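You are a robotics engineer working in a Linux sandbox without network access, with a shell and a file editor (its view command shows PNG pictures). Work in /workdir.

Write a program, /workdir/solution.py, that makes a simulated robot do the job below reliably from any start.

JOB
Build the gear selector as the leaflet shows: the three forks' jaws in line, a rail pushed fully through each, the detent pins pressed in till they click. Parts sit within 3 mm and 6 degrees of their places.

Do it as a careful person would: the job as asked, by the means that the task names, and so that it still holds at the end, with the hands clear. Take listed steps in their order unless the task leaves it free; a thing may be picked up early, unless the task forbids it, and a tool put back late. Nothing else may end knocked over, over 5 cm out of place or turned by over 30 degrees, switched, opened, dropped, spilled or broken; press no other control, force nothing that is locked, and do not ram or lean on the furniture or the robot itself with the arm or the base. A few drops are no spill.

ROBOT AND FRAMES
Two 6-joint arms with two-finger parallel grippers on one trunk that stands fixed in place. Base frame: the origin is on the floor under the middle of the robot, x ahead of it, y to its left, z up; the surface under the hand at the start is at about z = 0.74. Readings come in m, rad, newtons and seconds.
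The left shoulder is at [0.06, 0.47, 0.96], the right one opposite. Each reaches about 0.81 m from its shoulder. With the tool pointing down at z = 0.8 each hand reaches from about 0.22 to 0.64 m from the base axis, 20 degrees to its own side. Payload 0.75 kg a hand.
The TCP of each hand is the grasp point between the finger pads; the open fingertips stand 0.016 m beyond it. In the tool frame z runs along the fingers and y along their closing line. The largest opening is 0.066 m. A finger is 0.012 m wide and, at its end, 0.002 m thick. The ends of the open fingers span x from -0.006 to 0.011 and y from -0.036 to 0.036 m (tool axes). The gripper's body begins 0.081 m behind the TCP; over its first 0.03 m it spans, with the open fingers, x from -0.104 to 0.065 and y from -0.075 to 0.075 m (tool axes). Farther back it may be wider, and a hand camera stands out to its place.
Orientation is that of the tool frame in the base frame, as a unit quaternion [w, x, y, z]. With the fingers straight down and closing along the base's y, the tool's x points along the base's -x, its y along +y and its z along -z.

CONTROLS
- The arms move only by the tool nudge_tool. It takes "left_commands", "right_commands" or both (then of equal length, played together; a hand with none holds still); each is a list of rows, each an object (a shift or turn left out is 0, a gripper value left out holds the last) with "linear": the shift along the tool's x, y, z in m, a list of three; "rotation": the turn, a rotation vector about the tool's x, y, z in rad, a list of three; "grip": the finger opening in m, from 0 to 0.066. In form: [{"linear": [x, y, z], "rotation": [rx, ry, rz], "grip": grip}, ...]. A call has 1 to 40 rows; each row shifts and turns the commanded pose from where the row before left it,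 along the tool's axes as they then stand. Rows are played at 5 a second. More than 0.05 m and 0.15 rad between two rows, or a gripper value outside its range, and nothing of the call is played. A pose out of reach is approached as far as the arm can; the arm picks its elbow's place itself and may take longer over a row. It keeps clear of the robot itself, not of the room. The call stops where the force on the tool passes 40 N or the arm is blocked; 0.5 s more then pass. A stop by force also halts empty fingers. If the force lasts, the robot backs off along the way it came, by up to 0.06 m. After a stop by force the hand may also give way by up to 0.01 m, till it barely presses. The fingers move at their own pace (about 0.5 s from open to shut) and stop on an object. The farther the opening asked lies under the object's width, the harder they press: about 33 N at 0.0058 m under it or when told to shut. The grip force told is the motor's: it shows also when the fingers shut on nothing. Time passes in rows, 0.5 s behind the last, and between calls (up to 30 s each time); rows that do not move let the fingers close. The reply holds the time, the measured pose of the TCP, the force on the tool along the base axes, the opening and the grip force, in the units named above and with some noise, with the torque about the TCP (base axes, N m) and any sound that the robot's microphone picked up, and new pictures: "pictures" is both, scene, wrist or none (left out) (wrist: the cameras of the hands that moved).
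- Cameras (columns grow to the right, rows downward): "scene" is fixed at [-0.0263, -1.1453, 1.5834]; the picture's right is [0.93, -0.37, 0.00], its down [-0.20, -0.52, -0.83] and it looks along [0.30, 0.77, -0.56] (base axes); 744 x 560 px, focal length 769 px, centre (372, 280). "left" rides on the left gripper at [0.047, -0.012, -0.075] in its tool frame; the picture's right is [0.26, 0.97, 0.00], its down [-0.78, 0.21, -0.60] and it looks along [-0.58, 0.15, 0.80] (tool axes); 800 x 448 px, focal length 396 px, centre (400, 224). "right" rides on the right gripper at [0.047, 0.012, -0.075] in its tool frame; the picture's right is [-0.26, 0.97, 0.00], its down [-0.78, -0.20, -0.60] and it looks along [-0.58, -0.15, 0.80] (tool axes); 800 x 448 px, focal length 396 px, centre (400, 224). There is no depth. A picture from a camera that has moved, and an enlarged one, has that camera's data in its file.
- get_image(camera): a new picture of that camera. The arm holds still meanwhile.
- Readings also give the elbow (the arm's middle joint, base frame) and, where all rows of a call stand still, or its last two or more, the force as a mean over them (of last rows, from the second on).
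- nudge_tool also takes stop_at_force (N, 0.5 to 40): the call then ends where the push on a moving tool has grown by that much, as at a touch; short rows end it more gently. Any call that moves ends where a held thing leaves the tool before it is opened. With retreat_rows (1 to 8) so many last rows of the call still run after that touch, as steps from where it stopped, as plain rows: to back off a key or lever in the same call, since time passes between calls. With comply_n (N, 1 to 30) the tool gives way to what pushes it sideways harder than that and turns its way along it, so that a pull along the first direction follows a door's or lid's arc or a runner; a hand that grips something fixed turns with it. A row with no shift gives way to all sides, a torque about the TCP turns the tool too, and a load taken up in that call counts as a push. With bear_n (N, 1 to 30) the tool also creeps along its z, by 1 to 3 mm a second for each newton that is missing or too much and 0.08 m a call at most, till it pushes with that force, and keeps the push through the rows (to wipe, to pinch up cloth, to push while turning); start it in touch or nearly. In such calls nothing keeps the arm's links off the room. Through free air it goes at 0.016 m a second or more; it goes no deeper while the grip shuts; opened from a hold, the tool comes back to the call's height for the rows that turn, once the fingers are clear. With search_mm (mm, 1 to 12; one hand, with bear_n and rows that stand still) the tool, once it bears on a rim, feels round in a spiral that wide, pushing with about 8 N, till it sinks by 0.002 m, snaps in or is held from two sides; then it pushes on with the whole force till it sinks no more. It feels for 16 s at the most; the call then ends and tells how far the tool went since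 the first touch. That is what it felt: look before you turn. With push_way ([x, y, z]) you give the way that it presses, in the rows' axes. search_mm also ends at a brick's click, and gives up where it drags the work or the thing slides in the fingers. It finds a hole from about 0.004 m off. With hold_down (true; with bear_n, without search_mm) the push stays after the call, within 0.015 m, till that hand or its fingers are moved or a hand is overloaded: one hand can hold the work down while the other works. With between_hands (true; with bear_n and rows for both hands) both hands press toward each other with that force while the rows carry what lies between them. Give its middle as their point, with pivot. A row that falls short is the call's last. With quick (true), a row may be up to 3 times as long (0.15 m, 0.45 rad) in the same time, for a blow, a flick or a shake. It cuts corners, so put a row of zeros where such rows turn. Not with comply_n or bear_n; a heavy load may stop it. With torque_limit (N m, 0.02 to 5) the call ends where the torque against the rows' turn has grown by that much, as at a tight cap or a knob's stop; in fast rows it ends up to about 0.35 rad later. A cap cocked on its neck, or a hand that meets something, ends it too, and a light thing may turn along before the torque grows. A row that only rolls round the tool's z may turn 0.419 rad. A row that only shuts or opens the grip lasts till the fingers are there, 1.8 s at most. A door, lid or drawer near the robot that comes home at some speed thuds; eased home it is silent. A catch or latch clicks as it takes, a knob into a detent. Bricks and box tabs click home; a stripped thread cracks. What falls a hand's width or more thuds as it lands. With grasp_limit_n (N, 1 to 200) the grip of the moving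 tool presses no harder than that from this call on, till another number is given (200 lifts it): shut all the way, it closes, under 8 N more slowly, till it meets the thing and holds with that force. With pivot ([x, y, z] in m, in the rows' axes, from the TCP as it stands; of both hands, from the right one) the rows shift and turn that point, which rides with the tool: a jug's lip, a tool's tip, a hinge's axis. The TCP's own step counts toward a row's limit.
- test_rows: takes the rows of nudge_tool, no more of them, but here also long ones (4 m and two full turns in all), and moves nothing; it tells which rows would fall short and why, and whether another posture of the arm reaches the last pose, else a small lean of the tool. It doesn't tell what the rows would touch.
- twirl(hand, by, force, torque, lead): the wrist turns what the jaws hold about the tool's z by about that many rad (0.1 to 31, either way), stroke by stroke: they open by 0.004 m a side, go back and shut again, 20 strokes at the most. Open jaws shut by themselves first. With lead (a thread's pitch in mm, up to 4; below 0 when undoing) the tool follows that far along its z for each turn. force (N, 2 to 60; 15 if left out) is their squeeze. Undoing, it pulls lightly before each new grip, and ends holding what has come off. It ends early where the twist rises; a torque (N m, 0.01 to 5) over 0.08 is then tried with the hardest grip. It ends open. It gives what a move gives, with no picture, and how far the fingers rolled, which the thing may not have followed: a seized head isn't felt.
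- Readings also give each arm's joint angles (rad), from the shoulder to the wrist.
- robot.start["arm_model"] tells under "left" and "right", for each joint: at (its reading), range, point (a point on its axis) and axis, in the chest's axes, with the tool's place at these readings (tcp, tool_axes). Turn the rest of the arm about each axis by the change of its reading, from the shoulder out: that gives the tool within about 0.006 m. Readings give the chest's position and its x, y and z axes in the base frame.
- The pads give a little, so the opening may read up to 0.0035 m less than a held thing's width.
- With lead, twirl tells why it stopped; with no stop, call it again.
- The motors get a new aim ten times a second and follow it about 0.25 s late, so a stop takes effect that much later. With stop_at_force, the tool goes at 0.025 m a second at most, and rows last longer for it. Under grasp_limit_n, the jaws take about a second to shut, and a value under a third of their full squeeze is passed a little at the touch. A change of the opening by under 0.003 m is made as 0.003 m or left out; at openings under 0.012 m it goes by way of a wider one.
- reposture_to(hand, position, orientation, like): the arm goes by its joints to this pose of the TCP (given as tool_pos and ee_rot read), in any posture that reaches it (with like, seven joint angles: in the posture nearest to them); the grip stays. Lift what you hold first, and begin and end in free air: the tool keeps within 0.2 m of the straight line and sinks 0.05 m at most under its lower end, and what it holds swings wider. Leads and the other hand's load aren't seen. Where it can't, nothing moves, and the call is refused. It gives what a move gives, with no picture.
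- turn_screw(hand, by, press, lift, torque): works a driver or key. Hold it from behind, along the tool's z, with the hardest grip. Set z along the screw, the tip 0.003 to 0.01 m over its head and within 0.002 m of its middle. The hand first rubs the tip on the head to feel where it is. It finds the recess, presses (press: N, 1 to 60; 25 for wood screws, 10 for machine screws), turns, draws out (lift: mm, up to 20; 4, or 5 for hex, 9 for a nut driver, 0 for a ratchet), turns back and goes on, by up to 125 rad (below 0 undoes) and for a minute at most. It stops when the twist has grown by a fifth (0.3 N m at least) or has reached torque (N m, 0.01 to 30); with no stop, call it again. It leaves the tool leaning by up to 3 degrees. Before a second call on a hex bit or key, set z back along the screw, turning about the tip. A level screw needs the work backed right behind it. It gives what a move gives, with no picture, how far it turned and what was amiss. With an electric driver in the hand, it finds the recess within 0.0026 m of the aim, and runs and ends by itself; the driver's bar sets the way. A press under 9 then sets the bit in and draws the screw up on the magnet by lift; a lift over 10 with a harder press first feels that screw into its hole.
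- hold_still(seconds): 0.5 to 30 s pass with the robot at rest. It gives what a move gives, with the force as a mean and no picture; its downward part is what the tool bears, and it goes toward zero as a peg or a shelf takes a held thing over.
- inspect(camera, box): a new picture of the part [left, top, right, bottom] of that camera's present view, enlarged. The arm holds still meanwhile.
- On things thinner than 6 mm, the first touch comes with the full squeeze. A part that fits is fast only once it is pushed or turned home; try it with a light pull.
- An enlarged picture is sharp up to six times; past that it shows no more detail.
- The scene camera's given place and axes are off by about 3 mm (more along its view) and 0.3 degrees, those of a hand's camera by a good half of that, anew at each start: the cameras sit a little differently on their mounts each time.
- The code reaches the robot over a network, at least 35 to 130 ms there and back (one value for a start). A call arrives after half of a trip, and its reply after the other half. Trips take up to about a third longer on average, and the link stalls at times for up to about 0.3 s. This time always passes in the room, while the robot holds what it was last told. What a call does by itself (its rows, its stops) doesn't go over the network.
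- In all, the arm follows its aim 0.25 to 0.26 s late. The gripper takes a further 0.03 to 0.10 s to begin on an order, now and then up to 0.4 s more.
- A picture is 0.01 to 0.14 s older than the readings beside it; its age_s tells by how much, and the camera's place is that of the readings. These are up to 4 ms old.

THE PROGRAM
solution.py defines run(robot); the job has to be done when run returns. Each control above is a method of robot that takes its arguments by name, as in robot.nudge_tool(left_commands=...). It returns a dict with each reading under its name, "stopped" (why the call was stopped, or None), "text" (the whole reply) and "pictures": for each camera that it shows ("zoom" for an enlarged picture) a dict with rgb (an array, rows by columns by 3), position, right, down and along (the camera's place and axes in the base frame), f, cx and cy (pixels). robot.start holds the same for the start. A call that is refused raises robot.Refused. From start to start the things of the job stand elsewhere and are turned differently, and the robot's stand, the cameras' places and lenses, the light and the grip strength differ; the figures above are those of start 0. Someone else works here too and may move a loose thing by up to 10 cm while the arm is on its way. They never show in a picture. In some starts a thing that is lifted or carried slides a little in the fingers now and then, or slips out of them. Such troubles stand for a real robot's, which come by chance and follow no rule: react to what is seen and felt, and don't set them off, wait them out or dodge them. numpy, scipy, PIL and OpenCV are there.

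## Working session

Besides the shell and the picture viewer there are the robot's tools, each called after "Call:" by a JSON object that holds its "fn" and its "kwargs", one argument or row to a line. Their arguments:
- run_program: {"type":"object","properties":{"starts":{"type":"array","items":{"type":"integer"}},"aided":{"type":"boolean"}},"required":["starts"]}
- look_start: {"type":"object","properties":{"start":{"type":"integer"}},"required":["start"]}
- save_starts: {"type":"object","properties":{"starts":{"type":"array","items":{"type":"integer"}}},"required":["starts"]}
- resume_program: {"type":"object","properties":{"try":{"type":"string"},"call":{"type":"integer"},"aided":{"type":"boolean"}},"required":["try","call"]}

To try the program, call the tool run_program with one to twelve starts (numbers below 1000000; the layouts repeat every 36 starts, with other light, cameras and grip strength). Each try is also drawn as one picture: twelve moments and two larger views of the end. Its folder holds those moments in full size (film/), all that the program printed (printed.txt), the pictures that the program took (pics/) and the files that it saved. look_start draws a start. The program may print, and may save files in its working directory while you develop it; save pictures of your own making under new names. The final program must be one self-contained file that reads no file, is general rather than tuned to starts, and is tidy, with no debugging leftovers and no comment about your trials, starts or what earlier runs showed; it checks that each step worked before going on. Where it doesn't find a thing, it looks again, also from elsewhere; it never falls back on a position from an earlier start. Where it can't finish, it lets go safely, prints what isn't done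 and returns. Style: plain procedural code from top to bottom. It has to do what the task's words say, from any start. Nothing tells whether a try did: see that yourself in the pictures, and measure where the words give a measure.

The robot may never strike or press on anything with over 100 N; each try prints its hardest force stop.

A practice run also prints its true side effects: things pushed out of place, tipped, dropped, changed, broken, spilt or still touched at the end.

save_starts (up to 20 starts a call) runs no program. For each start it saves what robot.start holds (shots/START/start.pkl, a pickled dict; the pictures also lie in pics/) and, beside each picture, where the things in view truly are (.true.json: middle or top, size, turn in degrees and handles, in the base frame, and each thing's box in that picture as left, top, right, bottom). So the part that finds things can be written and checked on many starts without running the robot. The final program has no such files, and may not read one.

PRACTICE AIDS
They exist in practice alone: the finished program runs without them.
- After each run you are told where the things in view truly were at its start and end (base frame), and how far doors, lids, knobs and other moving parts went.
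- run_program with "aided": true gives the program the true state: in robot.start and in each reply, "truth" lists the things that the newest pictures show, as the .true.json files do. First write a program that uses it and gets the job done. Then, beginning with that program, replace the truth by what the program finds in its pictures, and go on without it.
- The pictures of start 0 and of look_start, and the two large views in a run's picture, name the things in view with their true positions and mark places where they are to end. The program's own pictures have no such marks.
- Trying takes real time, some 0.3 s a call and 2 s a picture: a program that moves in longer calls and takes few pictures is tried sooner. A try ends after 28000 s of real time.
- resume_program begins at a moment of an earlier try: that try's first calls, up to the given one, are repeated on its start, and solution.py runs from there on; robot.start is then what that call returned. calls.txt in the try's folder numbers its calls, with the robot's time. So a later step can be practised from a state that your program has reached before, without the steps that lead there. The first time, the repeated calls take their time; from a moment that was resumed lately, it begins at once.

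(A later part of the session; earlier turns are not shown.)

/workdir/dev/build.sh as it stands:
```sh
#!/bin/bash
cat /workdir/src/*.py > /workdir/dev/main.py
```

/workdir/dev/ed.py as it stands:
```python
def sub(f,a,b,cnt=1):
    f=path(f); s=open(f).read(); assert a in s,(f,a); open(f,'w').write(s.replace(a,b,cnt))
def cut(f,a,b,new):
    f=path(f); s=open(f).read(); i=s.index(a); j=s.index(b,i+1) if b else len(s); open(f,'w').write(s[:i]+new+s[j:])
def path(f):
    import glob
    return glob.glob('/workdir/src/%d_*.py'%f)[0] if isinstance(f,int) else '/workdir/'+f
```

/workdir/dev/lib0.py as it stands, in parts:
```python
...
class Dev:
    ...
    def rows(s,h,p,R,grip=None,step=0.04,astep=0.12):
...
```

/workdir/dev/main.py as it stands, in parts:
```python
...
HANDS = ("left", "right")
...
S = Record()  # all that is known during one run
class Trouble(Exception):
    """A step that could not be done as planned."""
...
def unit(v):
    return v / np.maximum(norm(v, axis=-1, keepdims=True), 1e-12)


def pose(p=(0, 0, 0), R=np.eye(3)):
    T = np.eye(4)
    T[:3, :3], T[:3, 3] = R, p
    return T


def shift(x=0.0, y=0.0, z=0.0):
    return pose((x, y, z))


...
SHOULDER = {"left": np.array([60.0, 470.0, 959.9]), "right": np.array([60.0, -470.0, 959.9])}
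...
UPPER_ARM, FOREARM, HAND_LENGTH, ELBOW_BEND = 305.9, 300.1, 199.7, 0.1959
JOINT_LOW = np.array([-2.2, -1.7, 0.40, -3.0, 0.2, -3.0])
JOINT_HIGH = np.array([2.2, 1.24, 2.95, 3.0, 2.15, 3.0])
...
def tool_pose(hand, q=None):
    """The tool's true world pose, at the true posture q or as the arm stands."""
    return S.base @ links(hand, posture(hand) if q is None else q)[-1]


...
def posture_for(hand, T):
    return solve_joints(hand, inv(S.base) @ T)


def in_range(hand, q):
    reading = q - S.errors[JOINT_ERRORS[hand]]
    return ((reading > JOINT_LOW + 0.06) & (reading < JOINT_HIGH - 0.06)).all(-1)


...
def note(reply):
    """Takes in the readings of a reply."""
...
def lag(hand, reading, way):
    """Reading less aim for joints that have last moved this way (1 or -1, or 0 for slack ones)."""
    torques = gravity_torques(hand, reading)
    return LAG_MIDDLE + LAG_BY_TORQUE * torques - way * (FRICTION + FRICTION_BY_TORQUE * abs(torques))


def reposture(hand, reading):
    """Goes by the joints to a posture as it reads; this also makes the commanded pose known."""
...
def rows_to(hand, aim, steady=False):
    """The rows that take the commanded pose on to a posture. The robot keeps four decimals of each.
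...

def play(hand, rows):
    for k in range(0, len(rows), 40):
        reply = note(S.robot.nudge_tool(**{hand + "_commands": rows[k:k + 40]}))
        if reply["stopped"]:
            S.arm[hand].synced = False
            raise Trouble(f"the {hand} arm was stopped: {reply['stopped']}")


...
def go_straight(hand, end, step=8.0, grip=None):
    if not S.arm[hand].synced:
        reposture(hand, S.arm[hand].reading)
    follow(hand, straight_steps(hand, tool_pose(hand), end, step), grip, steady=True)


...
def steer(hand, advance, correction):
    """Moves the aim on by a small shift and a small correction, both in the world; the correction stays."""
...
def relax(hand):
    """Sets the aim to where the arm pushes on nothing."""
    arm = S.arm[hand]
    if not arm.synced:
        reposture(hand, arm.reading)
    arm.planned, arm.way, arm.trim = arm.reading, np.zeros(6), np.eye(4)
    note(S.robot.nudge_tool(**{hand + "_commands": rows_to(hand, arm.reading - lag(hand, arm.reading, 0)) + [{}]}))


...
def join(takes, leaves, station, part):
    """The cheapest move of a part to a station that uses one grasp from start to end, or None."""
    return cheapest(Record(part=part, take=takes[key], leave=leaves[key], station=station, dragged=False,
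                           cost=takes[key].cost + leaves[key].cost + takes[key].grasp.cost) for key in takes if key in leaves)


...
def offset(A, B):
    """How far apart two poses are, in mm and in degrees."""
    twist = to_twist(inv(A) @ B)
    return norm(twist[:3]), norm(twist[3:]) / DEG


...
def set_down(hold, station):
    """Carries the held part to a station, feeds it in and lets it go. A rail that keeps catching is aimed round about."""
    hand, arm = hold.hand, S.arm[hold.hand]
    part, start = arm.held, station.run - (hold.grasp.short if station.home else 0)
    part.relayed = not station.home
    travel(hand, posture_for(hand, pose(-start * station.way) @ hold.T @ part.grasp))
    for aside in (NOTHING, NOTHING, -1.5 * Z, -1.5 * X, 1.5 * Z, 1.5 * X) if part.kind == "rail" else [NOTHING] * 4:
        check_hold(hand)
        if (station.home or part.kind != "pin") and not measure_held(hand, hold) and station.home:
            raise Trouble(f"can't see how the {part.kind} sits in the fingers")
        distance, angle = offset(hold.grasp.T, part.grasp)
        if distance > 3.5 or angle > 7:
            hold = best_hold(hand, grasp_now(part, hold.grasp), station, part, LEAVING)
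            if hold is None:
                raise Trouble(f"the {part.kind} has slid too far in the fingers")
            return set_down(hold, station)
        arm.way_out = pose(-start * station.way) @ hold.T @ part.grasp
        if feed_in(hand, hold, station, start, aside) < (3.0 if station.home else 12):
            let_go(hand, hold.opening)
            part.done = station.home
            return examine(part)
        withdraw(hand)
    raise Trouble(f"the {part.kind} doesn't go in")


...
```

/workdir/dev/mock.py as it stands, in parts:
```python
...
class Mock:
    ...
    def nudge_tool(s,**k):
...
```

```bash
cd /workdir; grep -n 'in_range' src/*.py; sed -n '/^def in_range/,$p' src/10_base.py; python3 - <<'E'
import sys; sys.path.insert(0,'/workdir/dev')
from ed import *
sub(40,'''def play(hand, rows):
    for k in range(0, len(rows), 40):
        reply = note(S.robot.nudge_tool(**{hand + "_commands": rows[k:k + 40]}))
        if reply["stopped"]:
            S.arm[hand].synced = False
            raise Trouble(f"the {hand} arm was stopped: {reply['stopped']}")
''','''def send(hand, rows):
    """Sends rows. If they aren't played in full, it gives the reason, and the commanded pose is no longer known."""
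    try:
        reply = note(S.robot.nudge_tool(**{hand + "_commands": rows}))
        reason = reply["stopped"] or ("out of reach" if "out of reach" in reply["text"] else "")
    except S.robot.Refused as refusal:
        reason = f"refused: {refusal}"
    if reason:
        S.arm[hand].synced = False
    return reason


def play(hand, rows):
    for k in range(0, len(rows), 40):
        if reason := send(hand, rows[k:k + 40]):
            raise Trouble(f"the {hand} arm was stopped: {reason}")
''')
sub(40,'''    note(S.robot.nudge_tool(**{hand + "_commands": rows_to(hand, arm.reading - lag(hand, arm.reading, 0)) + [{}]}))''',
'''    send(hand, rows_to(hand, arm.reading - lag(hand, arm.reading, 0)) + [{}])''')
sub(10,'def in_range(hand, q):','def in_range(hand, q, margin=0.06):')
sub(10,'(reading > JOINT_LOW + 0.06) & (reading < JOINT_HIGH - 0.06)','(reading > JOINT_LOW + margin) & (reading < JOINT_HIGH - margin)')
sub(80,'''        distance, angle = offset(hold.grasp.T, part.grasp)
        if distance > 3.5 or angle > 7:
''','''        distance, angle = offset(hold.grasp.T, part.grasp)
        ends = np.array([pose(-out * station.way) @ hold.T @ part.grasp for out in (start, 0)])
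        if distance > 3.5 or angle > 7 or not in_range(hand, posture_for(hand, ends), 0).all():
''')
sub(80,'''        arm.way_out = pose(-start * station.way) @ hold.T @ part.grasp
''','''        arm.way_out = ends[0]
''')
sub(80,'''raise Trouble(f"the {part.kind} has slid too far in the fingers")''','''raise Trouble(f"the {part.kind} sits too far off in the fingers")''')
E
bash dev/build.sh; diff dev/final_candidate_2.py dev/main.py | grep -c '^[<>]'
cat > solution.py <<'E'
import sys; sys.path.insert(0,'/workdir/dev')
import main as M
from main import *
def run(robot):
    S.robot,S.base,S.errors=robot,np.eye(4),np.zeros(36)
    S.arm={h:Record(held=None,way_out=None,synced=False) for h in HANDS}
    note(robot.start); a=S.arm['left']; T=tool_pose('left'); print('start',T[:3,3].round(1),a.reading.round(3))
    reposture('left',a.reading); print('synced',tool_pose('left')[:3,3].round(1),a.reading.round(3))
    out=unit((T[:3,3]-HAND_LENGTH*T[:3,2]-SHOULDER['left'])*(1,1,0))
    try:
        for _ in range(3): steer('left',3*out,np.eye(4)); print('steered',tool_pose('left')[:3,3].round(1),a.reading.round(3))
    except Trouble as e: print('Trouble',e,a.synced,tool_pose('left')[:3,3].round(1),a.reading.round(3))
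    try:
        go_straight('left',shift(z=14)@T,6.0); print('withdrawn',tool_pose('left')[:3,3].round(1),a.reading.round(3),a.synced)
    except (Trouble,robot.Refused) as e: print('Trouble',repr(e),a.synced,tool_pose('left')[:3,3].round(1),a.reading.round(3))
    print(repr(send('left',[{'linear':[0,0,-0.2]}])),a.synced)
    try:
        go_straight('left',pose(30*Z-15*out)@T,6.0); print('away',tool_pose('left')[:3,3].round(1),a.reading.round(3),a.synced)
    except (Trouble,robot.Refused) as e: print('Trouble',repr(e),a.synced,tool_pose('left')[:3,3].round(1),a.reading.round(3))
E
```

```text
src/10_base.py:172:def in_range(hand, q):
src/50_paths.py:115:        nodes = nodes[:2] + [q for q in nodes[2:] if in_range(hand, q) and clearance(hand, q, opening, boxes, load) > 12]
src/50_paths.py:189:    useful = in_range(hand, Q) & (unseen < 0.75)
def in_range(hand, q):
    reading = q - S.errors[JOINT_ERRORS[hand]]
    return ((reading > JOINT_LOW + 0.06) & (reading < JOINT_HIGH - 0.06)).all(-1)


31
```

Call:
{"fn": "resume_program", "kwargs": {
  "try": "050_start520",
  "call": 330
}}

```text
start 520: the program crashed; ended at 704 s after 0 calls; force stops 0; side effects: sl fork1 is still touched; sl fork1 does not stay where it was left; picture: runs/052_start520/film.png
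truly, at the start (base frame, m): cranked fork middle [0.505, 0.125, 0.799], turned 0.0 degrees; straight fork middle [0.454, 0.253, 0.795], turned -4.0 degrees; cranked fork middle [0.565, 0.125, 0.799], turned 0.0 degrees; shift rail middle [0.366, -0.246, 0.756], turned 135.0 degrees; shift rail middle [0.591, -0.249, 0.757], turned 91.0 degrees; shift rail middle [0.68, -0.438, 0.747], turned -156.0 degrees; detent pin middle [0.585, 0.204, 0.749], turned -69.0 degrees; detent pin middle [0.297, 0.056, 0.749], turned -137.0 degrees; detent pin middle [0.564, -0.101, 0.749], turned 92.0 degrees
truly, at the end (base frame, m): cranked fork middle [0.413, -0.088, 0.815], turned -90.0 degrees; straight fork middle [0.416, -0.125, 0.835], turned -89.0 degrees; cranked fork middle [0.565, 0.125, 0.799], turned 0.0 degrees; shift rail middle [0.366, -0.246, 0.756], turned 135.0 degrees; shift rail middle [0.591, -0.249, 0.757], turned 91.0 degrees; shift rail middle [0.68, -0.438, 0.747], turned -156.0 degrees; detent pin middle [0.585, 0.204, 0.749], turned -69.0 degrees; detent pin middle [0.297, 0.056, 0.749], turned -137.0 degrees; detent pin middle [0.564, -0.101, 0.749], turned 92.0 degrees; leaflet middle [0.785, -0.062, 0.873], turned -89.0 degrees
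Traceback (most recent call last):
  File "solution.py", line 7, in run
    note(robot.start); a=S.arm['left']; T=tool_pose('left'); print('start',T[:3,3].round(1),a.reading.round(3))
    ~~~~^^^^^^^^^^^^^
  File "/workdir/dev/main.py", line 674, in note
    S.clicks += "snap" in heard or "click" in heard
    ^^^^^^^^
AttributeError: 'types.SimpleNamespace' object has no attribute 'clicks'
```

```bash
cd /workdir; cp dev/final_candidate_2.py solution.py; echo restored
```

```text
restored
```

```bash
cd /workdir; sed 's/    S.robot,S.base,S.errors=robot,np.eye(4),np.zeros(36)/    S.robot,S.base,S.errors,S.clicks=robot,np.eye(4),np.zeros(36),0/' runs/052_start520/solution.py > solution.py; grep -c clicks solution.py
```

```text
1
```

Call:
{"fn": "resume_program", "kwargs": {
  "try": "050_start520",
  "call": 330
}}

```text
start 520: the program ran to its end; ended at 713 s after 8 calls; force stops 0; side effects: sl fork1 is still touched; picture: runs/053_start520/film.png
truly, at the start (base frame, m): cranked fork middle [0.505, 0.125, 0.799], turned 0.0 degrees; straight fork middle [0.454, 0.253, 0.795], turned -4.0 degrees; cranked fork middle [0.565, 0.125, 0.799], turned 0.0 degrees; shift rail middle [0.366, -0.246, 0.756], turned 135.0 degrees; shift rail middle [0.591, -0.249, 0.757], turned 91.0 degrees; shift rail middle [0.68, -0.438, 0.747], turned -156.0 degrees; detent pin middle [0.585, 0.204, 0.749], turned -69.0 degrees; detent pin middle [0.297, 0.056, 0.749], turned -137.0 degrees; detent pin middle [0.564, -0.101, 0.749], turned 92.0 degrees
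truly, at the end (base frame, m): cranked fork middle [0.413, -0.088, 0.815], turned -90.0 degrees; straight fork middle [0.408, -0.111, 0.86], turned -89.0 degrees; cranked fork middle [0.565, 0.125, 0.799], turned 0.0 degrees; shift rail middle [0.366, -0.246, 0.756], turned 135.0 degrees; shift rail middle [0.591, -0.249, 0.757], turned 91.0 degrees; shift rail middle [0.68, -0.438, 0.747], turned -156.0 degrees; detent pin middle [0.585, 0.204, 0.749], turned -69.0 degrees; detent pin middle [0.297, 0.056, 0.749], turned -137.0 degrees; detent pin middle [0.564, -0.101, 0.749], turned 92.0 degrees; leaflet middle [0.785, -0.062, 0.873], turned -89.0 degrees
start [ 383.6 -120.4  880. ] [-1.014  1.143  0.326 -0.197  1.281 -2.546]
synced [ 382.4 -118.3  868.5] [-1.014  1.18   0.283 -0.195  1.311 -2.548]
steered [ 382.8 -119.   868.2] [-1.013  1.196  0.253 -0.195  1.323 -2.55 ]
Trouble the left arm was stopped: out of reach False [ 382.8 -119.1  868.2] [-1.014  1.203  0.239 -0.195  1.33  -2.552]
withdrawn [ 383.1 -118.5  899.4] [-1.014  1.155  0.236 -0.19   1.354 -2.557] True
'refused: row 1 steps farther than a row can; nothing moved' False
away [ 374.4 -107.2  904.7] [-1.014  0.977  0.568 -0.206  1.216 -2.527] True
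```

```bash
cd /workdir; cp dev/final_candidate_2.py solution.py; echo restored
```

```text
restored
```

```bash
cd /workdir; bash dev/build.sh; cp dev/main.py solution.py; cp solution.py dev/final_candidate_3.py; diff dev/final_candidate_2.py solution.py; python3 -B -c "import solution;print('ok')"
```

```text
172c172
< def in_range(hand, q):
---
> def in_range(hand, q, margin=0.06):
174c174
<     return ((reading > JOINT_LOW + 0.06) & (reading < JOINT_HIGH - 0.06)).all(-1)
---
>     return ((reading > JOINT_LOW + margin) & (reading < JOINT_HIGH - margin)).all(-1)
735a736,747
> def send(hand, rows):
>     """Sends rows. If they aren't played in full, it gives the reason, and the commanded pose is no longer known."""
>     try:
>         reply = note(S.robot.nudge_tool(**{hand + "_commands": rows}))
>         reason = reply["stopped"] or ("out of reach" if "out of reach" in reply["text"] else "")
>     except S.robot.Refused as refusal:
>         reason = f"refused: {refusal}"
>     if reason:
>         S.arm[hand].synced = False
>     return reason
> 
> 
738,741c750,751
<         reply = note(S.robot.nudge_tool(**{hand + "_commands": rows[k:k + 40]}))
<         if reply["stopped"]:
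<             S.arm[hand].synced = False
<             raise Trouble(f"the {hand} arm was stopped: {reply['stopped']}")
---
>         if reason := send(hand, rows[k:k + 40]):
>             raise Trouble(f"the {hand} arm was stopped: {reason}")
861c871
<     note(S.robot.nudge_tool(**{hand + "_commands": rows_to(hand, arm.reading - lag(hand, arm.reading, 0)) + [{}]}))
---
>     send(hand, rows_to(hand, arm.reading - lag(hand, arm.reading, 0)) + [{}])
1919c1929,1930
<         if distance > 3.5 or angle > 7:
---
>         ends = np.array([pose(-out * station.way) @ hold.T @ part.grasp for out in (start, 0)])
>         if distance > 3.5 or angle > 7 or not in_range(hand, posture_for(hand, ends), 0).all():
1922c1933
<                 raise Trouble(f"the {part.kind} has slid too far in the fingers")
---
>                 raise Trouble(f"the {part.kind} sits too far off in the fingers")
1924c1935
<         arm.way_out = pose(-start * station.way) @ hold.T @ part.grasp
---
>         arm.way_out = ends[0]
ok
```

Call:
{"fn": "run_program", "kwargs": {
  "starts": [520,524,525,526,527]
}}

```text
start 520: the program ran to its end; ended at 3443 s after 1994 calls; force stops 0; side effects: none; picture: runs/054_start520/film.png
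truly, at the start (base frame, m): cranked fork middle [0.505, 0.125, 0.799], turned 0.0 degrees; straight fork middle [0.454, 0.253, 0.795], turned -4.0 degrees; cranked fork middle [0.565, 0.125, 0.799], turned 0.0 degrees; shift rail middle [0.366, -0.246, 0.756], turned 135.0 degrees; shift rail middle [0.591, -0.249, 0.757], turned 91.0 degrees; shift rail middle [0.68, -0.438, 0.747], turned -156.0 degrees; detent pin middle [0.585, 0.204, 0.749], turned -69.0 degrees; detent pin middle [0.297, 0.056, 0.749], turned -137.0 degrees; detent pin middle [0.564, -0.101, 0.749], turned 92.0 degrees
truly, at the end (base frame, m): cranked fork middle [0.413, -0.088, 0.815], turned -90.0 degrees; straight fork middle [0.42, -0.13, 0.815], turned 90.0 degrees; cranked fork middle [0.428, -0.172, 0.815], turned 90.0 degrees; shift rail middle [0.382, -0.124, 0.78], turned -90.0 degrees; shift rail middle [0.42, -0.123, 0.78], turned -90.0 degrees; shift rail middle [0.458, -0.123, 0.78], turned -90.0 degrees; detent pin middle [0.458, -0.04, 0.798], turned 99.0 degrees; detent pin middle [0.42, -0.04, 0.799], turned 149.0 degrees; detent pin middle [0.382, -0.04, 0.799], turned 166.0 degrees
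Trouble: the straight fork sits too far off in the fingers
Trouble: the right arm was stopped: stopped in row 6 (right hand): the held thing left the tool; the commanded pose is now the measured one
Trouble: the rail has slipped out of the fingers
Trouble: the cranked fork isn't where it was
Trouble: the rail sits too far off in the fingers
Trouble: the rail isn't where it was
The gear selector is built; clicks heard from the three pins: 3.

start 524: the program ran to its end; ended at 2462 s after 1496 calls; force stops 0; side effects: none; picture: runs/054_start524/film.png
truly, at the start (base frame, m): cranked fork middle [0.455, 0.275, 0.799], turned 0.0 degrees; straight fork middle [0.28, 0.181, 0.795], turned -31.0 degrees; cranked fork middle [0.515, 0.275, 0.799], turned 0.0 degrees; shift rail middle [0.374, -0.292, 0.747], turned 106.0 degrees; shift rail middle [0.5, -0.231, 0.762], turned -90.0 degrees; shift rail middle [0.542, -0.231, 0.762], turned -90.0 degrees; detent pin middle [0.268, -0.037, 0.749], turned 74.0 degrees; detent pin middle [0.531, 0.072, 0.749], turned -164.0 degrees; detent pin middle [0.47, -0.031, 0.749], turned -26.0 degrees; leaflet middle [0.743, 0.036, 0.873], turned -92.0 degrees
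truly, at the end (base frame, m): cranked fork middle [0.363, 0.062, 0.815], turned -90.0 degrees; straight fork middle [0.37, 0.02, 0.815], turned -90.0 degrees; cranked fork middle [0.377, -0.022, 0.815], turned 90.0 degrees; shift rail middle [0.408, 0.027, 0.78], turned -90.0 degrees; shift rail middle [0.37, 0.027, 0.78], turned -90.0 degrees; shift rail middle [0.332, 0.027, 0.78], turned -90.0 degrees; detent pin middle [0.37, 0.11, 0.799], turned 89.0 degrees; detent pin middle [0.408, 0.11, 0.798], turned 29.0 degrees; detent pin middle [0.332, 0.11, 0.799], turned -145.0 degrees
The gear selector is built; clicks heard from the three pins: 3.

start 525: the program ran to its end; ended at 2524 s after 1538 calls; force stops 0; side effects: none; picture: runs/054_start525/film.png
truly, at the start (base frame, m): cranked fork middle [0.405, 0.075, 0.799], turned 0.0 degrees; straight fork middle [0.434, -0.128, 0.795], turned -42.0 degrees; cranked fork middle [0.465, 0.075, 0.799], turned 0.0 degrees; shift rail middle [0.365, -0.5, 0.75], turned -114.0 degrees; shift rail middle [0.45, -0.431, 0.762], turned -90.0 degrees; shift rail middle [0.492, -0.431, 0.762], turned -90.0 degrees; detent pin middle [0.431, -0.046, 0.749], turned 52.0 degrees; detent pin middle [0.395, 0.205, 0.749], turned 101.0 degrees; detent pin middle [0.29, -0.299, 0.749], turned 137.0 degrees; leaflet middle [0.658, -0.267, 0.873], turned -91.0 degrees
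truly, at the end (base frame, m): cranked fork middle [0.313, -0.138, 0.815], turned -90.0 degrees; straight fork middle [0.32, -0.18, 0.815], turned 90.0 degrees; cranked fork middle [0.327, -0.222, 0.815], turned 90.0 degrees; shift rail middle [0.358, -0.173, 0.78], turned -90.0 degrees; shift rail middle [0.32, -0.173, 0.78], turned -90.0 degrees; shift rail middle [0.282, -0.173, 0.78], turned -90.0 degrees; detent pin middle [0.32, -0.09, 0.798], turned 113.0 degrees; detent pin middle [0.358, -0.09, 0.798], turned 87.0 degrees; detent pin middle [0.282, -0.09, 0.798], turned 134.0 degrees
Trouble: can't see how the rail sits in the fingers
The gear selector is built; clicks heard from the three pins: 3.

start 526: the program ran to its end; ended at 2313 s after 1375 calls; force stops 0; side effects: none; picture: runs/054_start526/film.png
truly, at the start (base frame, m): cranked fork middle [0.505, 0.226, 0.799], turned 0.0 degrees; straight fork middle [0.55, -0.087, 0.795], turned -6.0 degrees; cranked fork middle [0.565, 0.226, 0.799], turned 0.0 degrees; shift rail middle [0.395, -0.261, 0.747], turned 120.0 degrees; shift rail middle [0.55, -0.28, 0.762], turned -90.0 degrees; shift rail middle [0.628, -0.238, 0.747], turned -89.0 degrees; detent pin middle [0.5, 0.319, 0.749], turned -173.0 degrees; detent pin middle [0.282, 0.254, 0.749], turned -19.0 degrees; detent pin middle [0.303, 0.319, 0.749], turned -77.0 degrees
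truly, at the end (base frame, m): cranked fork middle [0.413, 0.013, 0.815], turned -90.0 degrees; straight fork middle [0.42, -0.029, 0.815], turned 90.0 degrees; cranked fork middle [0.427, -0.072, 0.815], turned 90.0 degrees; shift rail middle [0.458, -0.023, 0.78], turned -90.0 degrees; shift rail middle [0.42, -0.023, 0.78], turned -90.0 degrees; shift rail middle [0.382, -0.023, 0.78], turned -90.0 degrees; detent pin middle [0.42, 0.06, 0.798], turned 89.0 degrees; detent pin middle [0.382, 0.06, 0.798], turned -153.0 degrees; detent pin middle [0.458, 0.06, 0.798], turned 76.0 degrees
The gear selector is built; clicks heard from the three pins: 3.

start 527: the program ran to its end; ended at 2900 s after 1709 calls; force stops 0; side effects: none; picture: runs/054_start527/film.png
truly, at the start (base frame, m): cranked fork middle [0.505, 0.225, 0.799], turned 0.0 degrees; straight fork middle [0.414, 0.331, 0.795], turned 118.0 degrees; cranked fork middle [0.565, 0.225, 0.799], turned 0.0 degrees; shift rail middle [0.38, -0.227, 0.747], turned 43.0 degrees; shift rail middle [0.605, -0.302, 0.75], turned 180.0 degrees; shift rail middle [0.521, -0.011, 0.747], turned 81.0 degrees; detent pin middle [0.648, 0.223, 0.749], turned 121.0 degrees; detent pin middle [0.302, 0.146, 0.749], turned -132.0 degrees; detent pin middle [0.283, 0.065, 0.749], turned 51.0 degrees
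truly, at the end (base frame, m): cranked fork middle [0.412, 0.012, 0.815], turned -90.0 degrees; straight fork middle [0.42, -0.03, 0.815], turned 90.0 degrees; cranked fork middle [0.428, -0.072, 0.815], turned 90.0 degrees; shift rail middle [0.458, -0.023, 0.78], turned -90.0 degrees; shift rail middle [0.382, -0.023, 0.78], turned -90.0 degrees; shift rail middle [0.42, -0.023, 0.78], turned -90.0 degrees; detent pin middle [0.382, 0.06, 0.798], turned -161.0 degrees; detent pin middle [0.458, 0.06, 0.799], turned 156.0 degrees; detent pin middle [0.42, 0.06, 0.798], turned 165.0 degrees
Trouble: no way to bring a rail to its place
Trouble: the pin isn't where it was
The gear selector is built; clicks heard from the three pins: 3.
```

Call:
{"fn": "run_program", "kwargs": {
  "starts": [528,529,530,531,532]
}}

```text
start 528: the program ran to its end; ended at 2851 s after 1700 calls; force stops 0; side effects: none; picture: runs/055_start528/film.png
truly, at the start (base frame, m): cranked fork middle [0.505, 0.226, 0.799], turned 0.0 degrees; straight fork middle [0.439, 0.311, 0.795], turned 11.0 degrees; cranked fork middle [0.565, 0.226, 0.799], turned 0.0 degrees; shift rail middle [0.508, -0.28, 0.762], turned -90.0 degrees; shift rail middle [0.55, -0.28, 0.762], turned -90.0 degrees; shift rail middle [0.441, -0.358, 0.747], turned 71.0 degrees; detent pin middle [0.376, 0.133, 0.749], turned 177.0 degrees; detent pin middle [0.293, 0.002, 0.749], turned 90.0 degrees; detent pin middle [0.532, 0.07, 0.749], turned -45.0 degrees
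truly, at the end (base frame, m): cranked fork middle [0.412, 0.012, 0.815], turned -90.0 degrees; straight fork middle [0.42, -0.029, 0.815], turned -90.0 degrees; cranked fork middle [0.427, -0.072, 0.815], turned 90.0 degrees; shift rail middle [0.382, -0.023, 0.78], turned -90.0 degrees; shift rail middle [0.42, -0.023, 0.78], turned -90.0 degrees; shift rail middle [0.458, -0.023, 0.78], turned -90.0 degrees; detent pin middle [0.382, 0.06, 0.798], turned -174.0 degrees; detent pin middle [0.458, 0.06, 0.798], turned 88.0 degrees; detent pin middle [0.42, 0.06, 0.798], turned 149.0 degrees
Trouble: the right arm was stopped: stopped in row 1 (right hand): the held thing left the tool; the commanded pose is now the measured one
Trouble: the rail has slipped out of the fingers
Trouble: the right arm was stopped: stopped in row 9 (right hand): the held thing left the tool; the commanded pose is now the measured one
Trouble: the rail has slipped out of the fingers
The gear selector is built; clicks heard from the three pins: 3.

start 529: the program ran to its end; ended at 2245 s after 1353 calls; force stops 0; side effects: none; picture: runs/055_start529/film.png
truly, at the start (base frame, m): cranked fork middle [0.505, 0.226, 0.799], turned 0.0 degrees; straight fork middle [0.7, 0.214, 0.795], turned 78.0 degrees; cranked fork middle [0.565, 0.226, 0.799], turned 0.0 degrees; shift rail middle [0.394, -0.266, 0.747], turned -53.0 degrees; shift rail middle [0.55, -0.28, 0.762], turned -90.0 degrees; shift rail middle [0.592, -0.28, 0.762], turned -90.0 degrees; detent pin middle [0.56, 0.307, 0.749], turned -148.0 degrees; detent pin middle [0.302, 0.075, 0.749], turned 40.0 degrees; detent pin middle [0.281, -0.022, 0.749], turned -139.0 degrees; leaflet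 middle [0.77, -0.128, 0.873], turned -91.0 degrees
truly, at the end (base frame, m): cranked fork middle [0.413, 0.013, 0.815], turned -90.0 degrees; straight fork middle [0.42, -0.029, 0.815], turned 90.0 degrees; cranked fork middle [0.428, -0.071, 0.815], turned 90.0 degrees; shift rail middle [0.458, -0.023, 0.78], turned -90.0 degrees; shift rail middle [0.42, -0.023, 0.78], turned -90.0 degrees; shift rail middle [0.382, -0.023, 0.78], turned -90.0 degrees; detent pin middle [0.42, 0.06, 0.798], turned 103.0 degrees; detent pin middle [0.458, 0.06, 0.798], turned 90.0 degrees; detent pin middle [0.382, 0.06, 0.799], turned 29.0 degrees
The gear selector is built; clicks heard from the three pins: 3.

start 530: the program ran to its end; ended at 2878 s after 1654 calls; force stops 0; side effects: none; picture: runs/055_start530/film.png
truly, at the start (base frame, m): cranked fork middle [0.505, 0.175, 0.799], turned 0.0 degrees; straight fork middle [0.527, 0.28, 0.795], turned 140.0 degrees; cranked fork middle [0.565, 0.175, 0.799], turned 0.0 degrees; shift rail middle [0.471, -0.401, 0.747], turned -68.0 degrees; shift rail middle [0.55, -0.331, 0.762], turned -90.0 degrees; shift rail middle [0.559, -0.048, 0.747], turned -67.0 degrees; detent pin middle [0.431, 0.233, 0.749], turned 22.0 degrees; detent pin middle [0.364, 0.077, 0.749], turned 0.0 degrees; detent pin middle [0.393, -0.192, 0.749], turned 169.0 degrees
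truly, at the end (base frame, m): cranked fork middle [0.412, -0.038, 0.815], turned -90.0 degrees; straight fork middle [0.42, -0.08, 0.815], turned 90.0 degrees; cranked fork middle [0.427, -0.122, 0.815], turned 90.0 degrees; shift rail middle [0.458, -0.073, 0.78], turned -90.0 degrees; shift rail middle [0.42, -0.073, 0.78], turned -90.0 degrees; shift rail middle [0.382, -0.073, 0.78], turned -90.0 degrees; detent pin middle [0.458, 0.01, 0.799], turned 165.0 degrees; detent pin middle [0.42, 0.01, 0.798], turned 77.0 degrees; detent pin middle [0.382, 0.01, 0.798], turned 117.0 degrees
Trouble: the right arm was stopped: stopped in row 7 (right hand): the held thing left the tool; the commanded pose is now the measured one
Trouble: the cranked fork has slipped out of the fingers
The gear selector is built; clicks heard from the three pins: 3.

start 531: the program ran to its end; ended at 2431 s after 1438 calls; force stops 0; side effects: none; picture: runs/055_start531/film.png
truly, at the start (base frame, m): cranked fork middle [0.455, 0.275, 0.799], turned 0.0 degrees; straight fork middle [0.471, -0.026, 0.795], turned -116.0 degrees; cranked fork middle [0.515, 0.275, 0.799], turned 0.0 degrees; shift rail middle [0.36, -0.254, 0.747], turned 52.0 degrees; shift rail middle [0.5, -0.231, 0.762], turned -90.0 degrees; shift rail middle [0.542, -0.231, 0.762], turned -90.0 degrees; detent pin middle [0.554, 0.162, 0.749], turned -101.0 degrees; detent pin middle [0.484, 0.083, 0.749], turned 54.0 degrees; detent pin middle [0.563, 0.023, 0.749], turned 35.0 degrees; leaflet middle [0.716, -0.06, 0.873], turned -92.0 degrees
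truly, at the end (base frame, m): cranked fork middle [0.378, -0.022, 0.815], turned 90.0 degrees; straight fork middle [0.37, 0.02, 0.815], turned -90.0 degrees; cranked fork middle [0.362, 0.062, 0.815], turned -90.0 degrees; shift rail middle [0.408, 0.027, 0.78], turned -90.0 degrees; shift rail middle [0.332, 0.027, 0.78], turned -90.0 degrees; shift rail middle [0.37, 0.027, 0.78], turned -90.0 degrees; detent pin middle [0.408, 0.11, 0.798], turned 53.0 degrees; detent pin middle [0.37, 0.11, 0.798], turned 84.0 degrees; detent pin middle [0.332, 0.11, 0.798], turned -159.0 degrees
The gear selector is built; clicks heard from the three pins: 3.

start 532: the program ran to its end; ended at 2319 s after 1414 calls; force stops 0; side effects: none; picture: runs/055_start532/film.png
truly, at the start (base frame, m): cranked fork middle [0.505, 0.225, 0.799], turned 0.0 degrees; straight fork middle [0.57, 0.056, 0.795], turned -73.0 degrees; cranked fork middle [0.565, 0.225, 0.799], turned 0.0 degrees; shift rail middle [0.456, -0.362, 0.747], turned -65.0 degrees; shift rail middle [0.55, -0.281, 0.762], turned -90.0 degrees; shift rail middle [0.686, -0.295, 0.75], turned 179.0 degrees; detent pin middle [0.268, 0.039, 0.749], turned -129.0 degrees; detent pin middle [0.537, 0.322, 0.749], turned -95.0 degrees; detent pin middle [0.435, 0.281, 0.749], turned -94.0 degrees
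truly, at the end (base frame, m): cranked fork middle [0.427, -0.072, 0.815], turned 90.0 degrees; straight fork middle [0.42, -0.03, 0.815], turned -90.0 degrees; cranked fork middle [0.413, 0.012, 0.815], turned -90.0 degrees; shift rail middle [0.42, -0.023, 0.78], turned -90.0 degrees; shift rail middle [0.458, -0.023, 0.78], turned -90.0 degrees; shift rail middle [0.382, -0.023, 0.78], turned -90.0 degrees; detent pin middle [0.382, 0.06, 0.798], turned 80.0 degrees; detent pin middle [0.42, 0.06, 0.798], turned 86.0 degrees; detent pin middle [0.458, 0.06, 0.798], turned 83.0 degrees
Trouble: no way to bring a rail to its place
The gear selector is built; clicks heard from the three pins: 3.
```

Call:
{"fn": "run_program", "kwargs": {
  "starts": [533,534,535,536,537]
}}

```text
start 533: the program ran to its end; ended at 3000 s after 1677 calls; force stops 0; side effects: none; picture: runs/056_start533/film.png
truly, at the start (base frame, m): cranked fork middle [0.505, 0.076, 0.799], turned 0.0 degrees; straight fork middle [0.699, 0.058, 0.795], turned -10.0 degrees; cranked fork middle [0.565, 0.076, 0.799], turned 0.0 degrees; shift rail middle [0.508, -0.43, 0.762], turned -90.0 degrees; shift rail middle [0.55, -0.43, 0.762], turned -90.0 degrees; shift rail middle [0.403, -0.384, 0.753], turned 68.0 degrees; detent pin middle [0.297, -0.178, 0.749], turned 132.0 degrees; detent pin middle [0.586, -0.198, 0.749], turned 173.0 degrees; detent pin middle [0.341, 0.115, 0.749], turned 55.0 degrees; leaflet middle [0.727, -0.236, 0.873], turned -92.0 degrees
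truly, at the end (base frame, m): cranked fork middle [0.413, -0.138, 0.815], turned -90.0 degrees; straight fork middle [0.42, -0.179, 0.815], turned -90.0 degrees; cranked fork middle [0.427, -0.221, 0.815], turned 90.0 degrees; shift rail middle [0.382, -0.173, 0.78], turned -90.0 degrees; shift rail middle [0.42, -0.173, 0.78], turned -90.0 degrees; shift rail middle [0.458, -0.173, 0.78], turned -90.0 degrees; detent pin middle [0.42, -0.09, 0.798], turned 144.0 degrees; detent pin middle [0.458, -0.09, 0.798], turned 138.0 degrees; detent pin middle [0.382, -0.09, 0.799], turned 107.0 degrees
Trouble: no way to bring a rail to its place
The gear selector is built; clicks heard from the three pins: 3.

start 534: the program ran to its end; ended at 2685 s after 1526 calls; force stops 0; side effects: none; picture: runs/056_start534/film.png
truly, at the start (base frame, m): cranked fork middle [0.505, 0.226, 0.799], turned 0.0 degrees; straight fork middle [0.621, -0.028, 0.795], turned -4.0 degrees; cranked fork middle [0.565, 0.226, 0.799], turned 0.0 degrees; shift rail middle [0.545, -0.008, 0.747], turned 90.0 degrees; shift rail middle [0.55, -0.303, 0.762], turned -90.0 degrees; shift rail middle [0.412, -0.253, 0.747], turned 104.0 degrees; detent pin middle [0.384, 0.354, 0.749], turned 69.0 degrees; detent pin middle [0.586, 0.066, 0.749], turned 167.0 degrees; detent pin middle [0.307, 0.184, 0.749], turned -136.0 degrees
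truly, at the end (base frame, m): cranked fork middle [0.412, 0.013, 0.815], turned -90.0 degrees; straight fork middle [0.42, -0.029, 0.815], turned 90.0 degrees; cranked fork middle [0.428, -0.072, 0.815], turned 90.0 degrees; shift rail middle [0.382, -0.023, 0.78], turned -90.0 degrees; shift rail middle [0.42, -0.023, 0.78], turned -90.0 degrees; shift rail middle [0.458, -0.023, 0.78], turned -90.0 degrees; detent pin middle [0.458, 0.06, 0.798], turned 92.0 degrees; detent pin middle [0.382, 0.06, 0.798], turned -159.0 degrees; detent pin middle [0.42, 0.06, 0.798], turned 164.0 degrees
The gear selector is built; clicks heard from the three pins: 3.

start 535: the program ran to its end; ended at 2392 s after 1470 calls; force stops 0; side effects: none; picture: runs/056_start535/film.png
truly, at the start (base frame, m): cranked fork middle [0.505, 0.125, 0.799], turned 0.0 degrees; straight fork middle [0.69, 0.133, 0.795], turned 147.0 degrees; cranked fork middle [0.565, 0.125, 0.799], turned 0.0 degrees; shift rail middle [0.418, -0.39, 0.747], turned -51.0 degrees; shift rail middle [0.55, -0.381, 0.762], turned -90.0 degrees; shift rail middle [0.554, -0.151, 0.747], turned 66.0 degrees; detent pin middle [0.453, 0.131, 0.753], turned -117.0 degrees; detent pin middle [0.365, 0.242, 0.749], turned 131.0 degrees; leaflet middle [0.776, -0.175, 0.873], turned -93.0 degrees
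truly, at the end (base frame, m): cranked fork middle [0.412, -0.088, 0.815], turned -90.0 degrees; straight fork middle [0.42, -0.13, 0.815], turned 90.0 degrees; cranked fork middle [0.427, -0.172, 0.815], turned 90.0 degrees; shift rail middle [0.458, -0.123, 0.78], turned -90.0 degrees; shift rail middle [0.42, -0.123, 0.78], turned -90.0 degrees; shift rail middle [0.382, -0.123, 0.78], turned -90.0 degrees; detent pin middle [0.42, -0.04, 0.799], turned 104.0 degrees; detent pin middle [0.382, -0.04, 0.798], turned 122.0 degrees; detent pin middle [0.458, -0.04, 0.799], turned 95.0 degrees
The gear selector is built; clicks heard from the three pins: 3.

start 536: the program ran to its end; ended at 2646 s after 1099 calls; force stops 0; side effects: none; picture: runs/056_start536/film.png
truly, at the start (base frame, m): cranked fork middle [0.455, 0.225, 0.799], turned 0.0 degrees; straight fork middle [0.405, 0.351, 0.795], turned -167.0 degrees; cranked fork middle [0.515, 0.225, 0.799], turned 0.0 degrees; shift rail middle [0.458, -0.281, 0.762], turned -90.0 degrees; shift rail middle [0.5, -0.281, 0.762], turned -90.0 degrees; shift rail middle [0.37, -0.283, 0.747], turned -111.0 degrees; detent pin middle [0.59, 0.162, 0.749], turned -37.0 degrees; detent pin middle [0.412, 0.124, 0.749], turned 7.0 degrees; detent pin middle [0.498, -0.04, 0.749], turned 37.0 degrees; leaflet middle [0.68, -0.127, 0.873], turned -83.0 degrees
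truly, at the end (base frame, m): cranked fork middle [0.413, -0.04, 0.812], turned 177.0 degrees; straight fork middle [0.385, -0.019, 0.818], turned 93.0 degrees; cranked fork middle [0.362, 0.012, 0.815], turned -90.0 degrees; shift rail middle [0.458, -0.281, 0.762], turned -90.0 degrees; shift rail middle [0.5, -0.281, 0.762], turned -90.0 degrees; shift rail middle [0.37, -0.283, 0.747], turned -111.0 degrees; detent pin middle [0.59, 0.162, 0.749], turned -37.0 degrees; detent pin middle [0.412, 0.124, 0.749], turned 7.0 degrees; detent pin middle [0.498, -0.04, 0.749], turned 37.0 degrees
Trouble: the left arm was stopped: stopped in row 9 (left hand): the held thing left the tool; the commanded pose is now the measured one
Trouble: the cranked fork has slipped out of the fingers
Trouble: the left arm was stopped: stopped in row 39 (left hand): the held thing left the tool; the commanded pose is now the measured one
Trouble: the cranked fork has slipped out of the fingers
Trouble: the straight fork isn't where it was
Trouble: no way to bring a straight fork to its place
Trouble: no way to bring a straight fork to its place
Trouble: no way to bring a straight fork to its place
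Trouble: no way to bring a straight fork to its place
Trouble: no way to bring a straight fork to its place
Trouble: no way to bring a straight fork to its place
Trouble: no way to bring a straight fork to its place
Trouble: no way to bring a straight fork to its place
Trouble: no way to bring a straight fork to its place
Trouble: no way to bring a straight fork to its place
Trouble: no way to bring a straight fork to its place
Trouble: no way to bring a straight fork to its place
Trouble: no way to bring a straight fork to its place
Trouble: no way to bring a straight fork to its place
Not done: the middle lane's straight fork, the far lane's cranked fork, the far lane's rail, the middle lane's rail, the near lane's rail, the far lane's pin, the middle lane's pin, the near lane's pin

start 537: the program ran to its end; ended at 2574 s after 1548 calls; force stops 0; side effects: none; picture: runs/056_start537/film.png
truly, at the start (base frame, m): cranked fork middle [0.505, 0.126, 0.799], turned 0.0 degrees; straight fork middle [0.535, 0.013, 0.795], turned 104.0 degrees; cranked fork middle [0.565, 0.126, 0.799], turned 0.0 degrees; shift rail middle [0.371, -0.325, 0.747], turned 43.0 degrees; shift rail middle [0.557, -0.143, 0.747], turned 79.0 degrees; shift rail middle [0.592, -0.38, 0.762], turned -90.0 degrees; detent pin middle [0.316, -0.036, 0.749], turned -20.0 degrees; detent pin middle [0.491, 0.223, 0.749], turned 137.0 degrees
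truly, at the end (base frame, m): cranked fork middle [0.413, -0.087, 0.815], turned -90.0 degrees; straight fork middle [0.42, -0.129, 0.815], turned 90.0 degrees; cranked fork middle [0.428, -0.171, 0.815], turned 90.0 degrees; shift rail middle [0.458, -0.123, 0.78], turned -90.0 degrees; shift rail middle [0.382, -0.123, 0.78], turned -90.0 degrees; shift rail middle [0.42, -0.123, 0.78], turned -90.0 degrees; detent pin middle [0.458, -0.04, 0.798], turned 145.0 degrees; detent pin middle [0.42, -0.04, 0.798], turned 66.0 degrees; detent pin middle [0.382, -0.04, 0.798], turned 85.0 degrees
Trouble: the pin sits too far off in the fingers
The gear selector is built; clicks heard from the three pins: 3.
```

View /workdir/runs/056_start536/film.png

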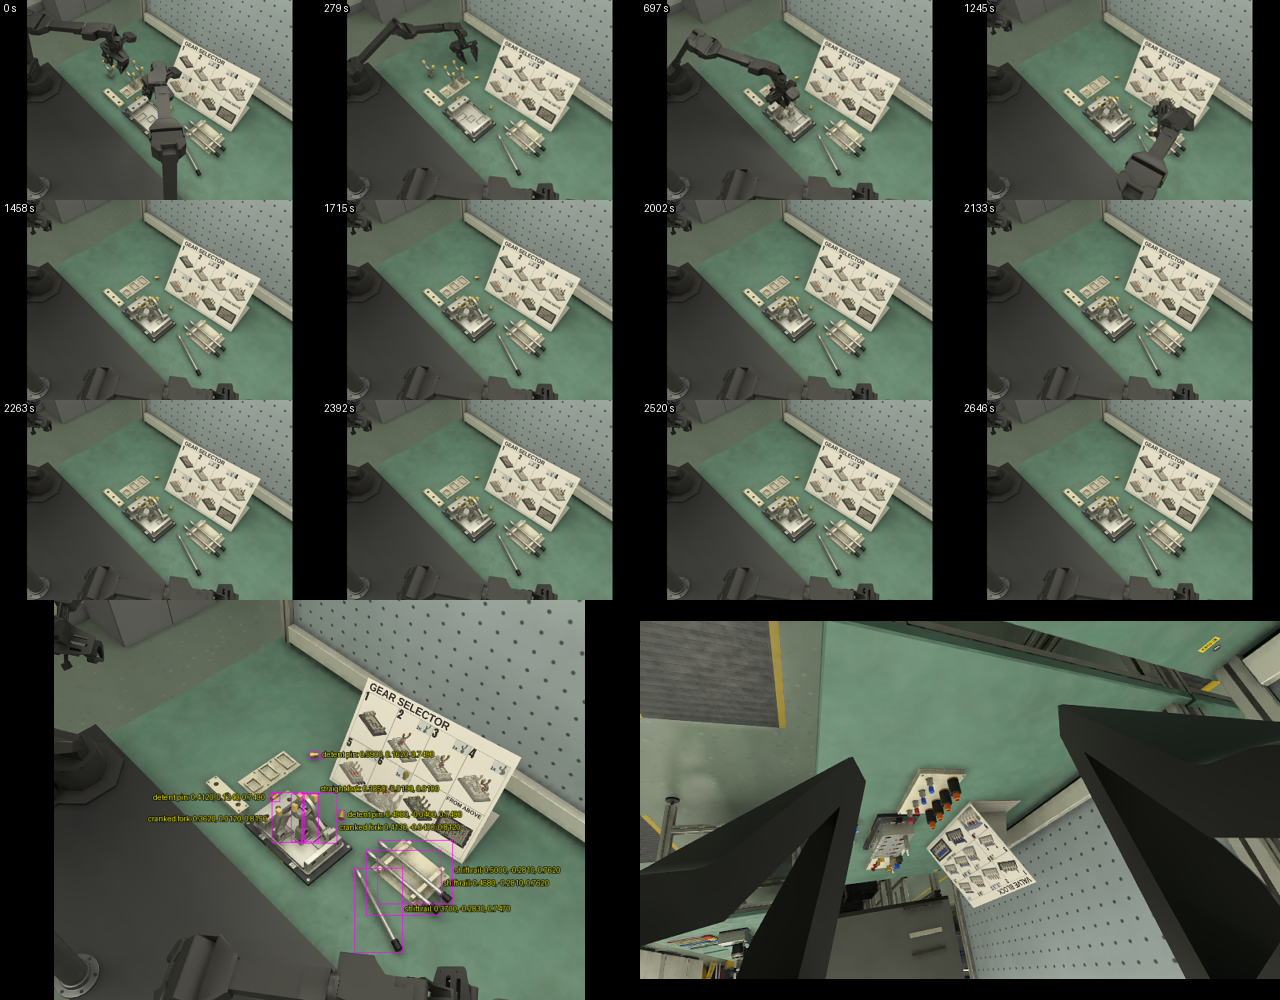

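```bash
cd /workdir; cmp solution.py dev/final_candidate_3.py && echo same; python3 - <<'E'
import glob,os,cv2,numpy as np
from itertools import groupby
d='/workdir/runs/056_start536'
L=[l.split() for l in open(d+'/calls.txt')]
files=sorted((p for p in glob.glob(d+'/pics/*.png') if not os.path.basename(p).startswith('000_')),key=lambda p:int(os.path.basename(p).split('_')[0]))
pc=[int(l[0]) for l in L if l[3] in('get_image','inspect')]
m=dict(zip(pc,files))
out=[]
for k,g in groupby(L[180:720],key=lambda r:'N' if r[3]=='nudge_tool' else 'R' if r[3]=='reposture_to' else 'p'):
    g=list(g)
    if k=='R' or (k=='N' and len(g)>2): out.append('%s@%s:%s%d'%(g[0][0],g[0][1].split('.')[0],k,len(g)))
print(' '.join(out))
z=[c for c in pc if 'zoom' in m[c] and c>400]
sel=[z[int(i)] for i in np.linspace(0,min(len(z)-1,75),16)]
ims=[]
for c in sel:
    im=cv2.resize(cv2.imread(m[c]),(400,260)); cv2.putText(im,str(c),(5,20),0,.7,(0,255,255),2); ims.append(im)
cv2.imwrite('/workdir/tmp/a.png',np.vstack([np.hstack(ims[i:i+4]) for i in range(0,len(ims),4)]))
E
```

```text
same
208@489:N15 223@506:R1 259@574:N13 281@608:N22 321@671:N16 346@706:N20 383@771:N15 398@804:R1
```

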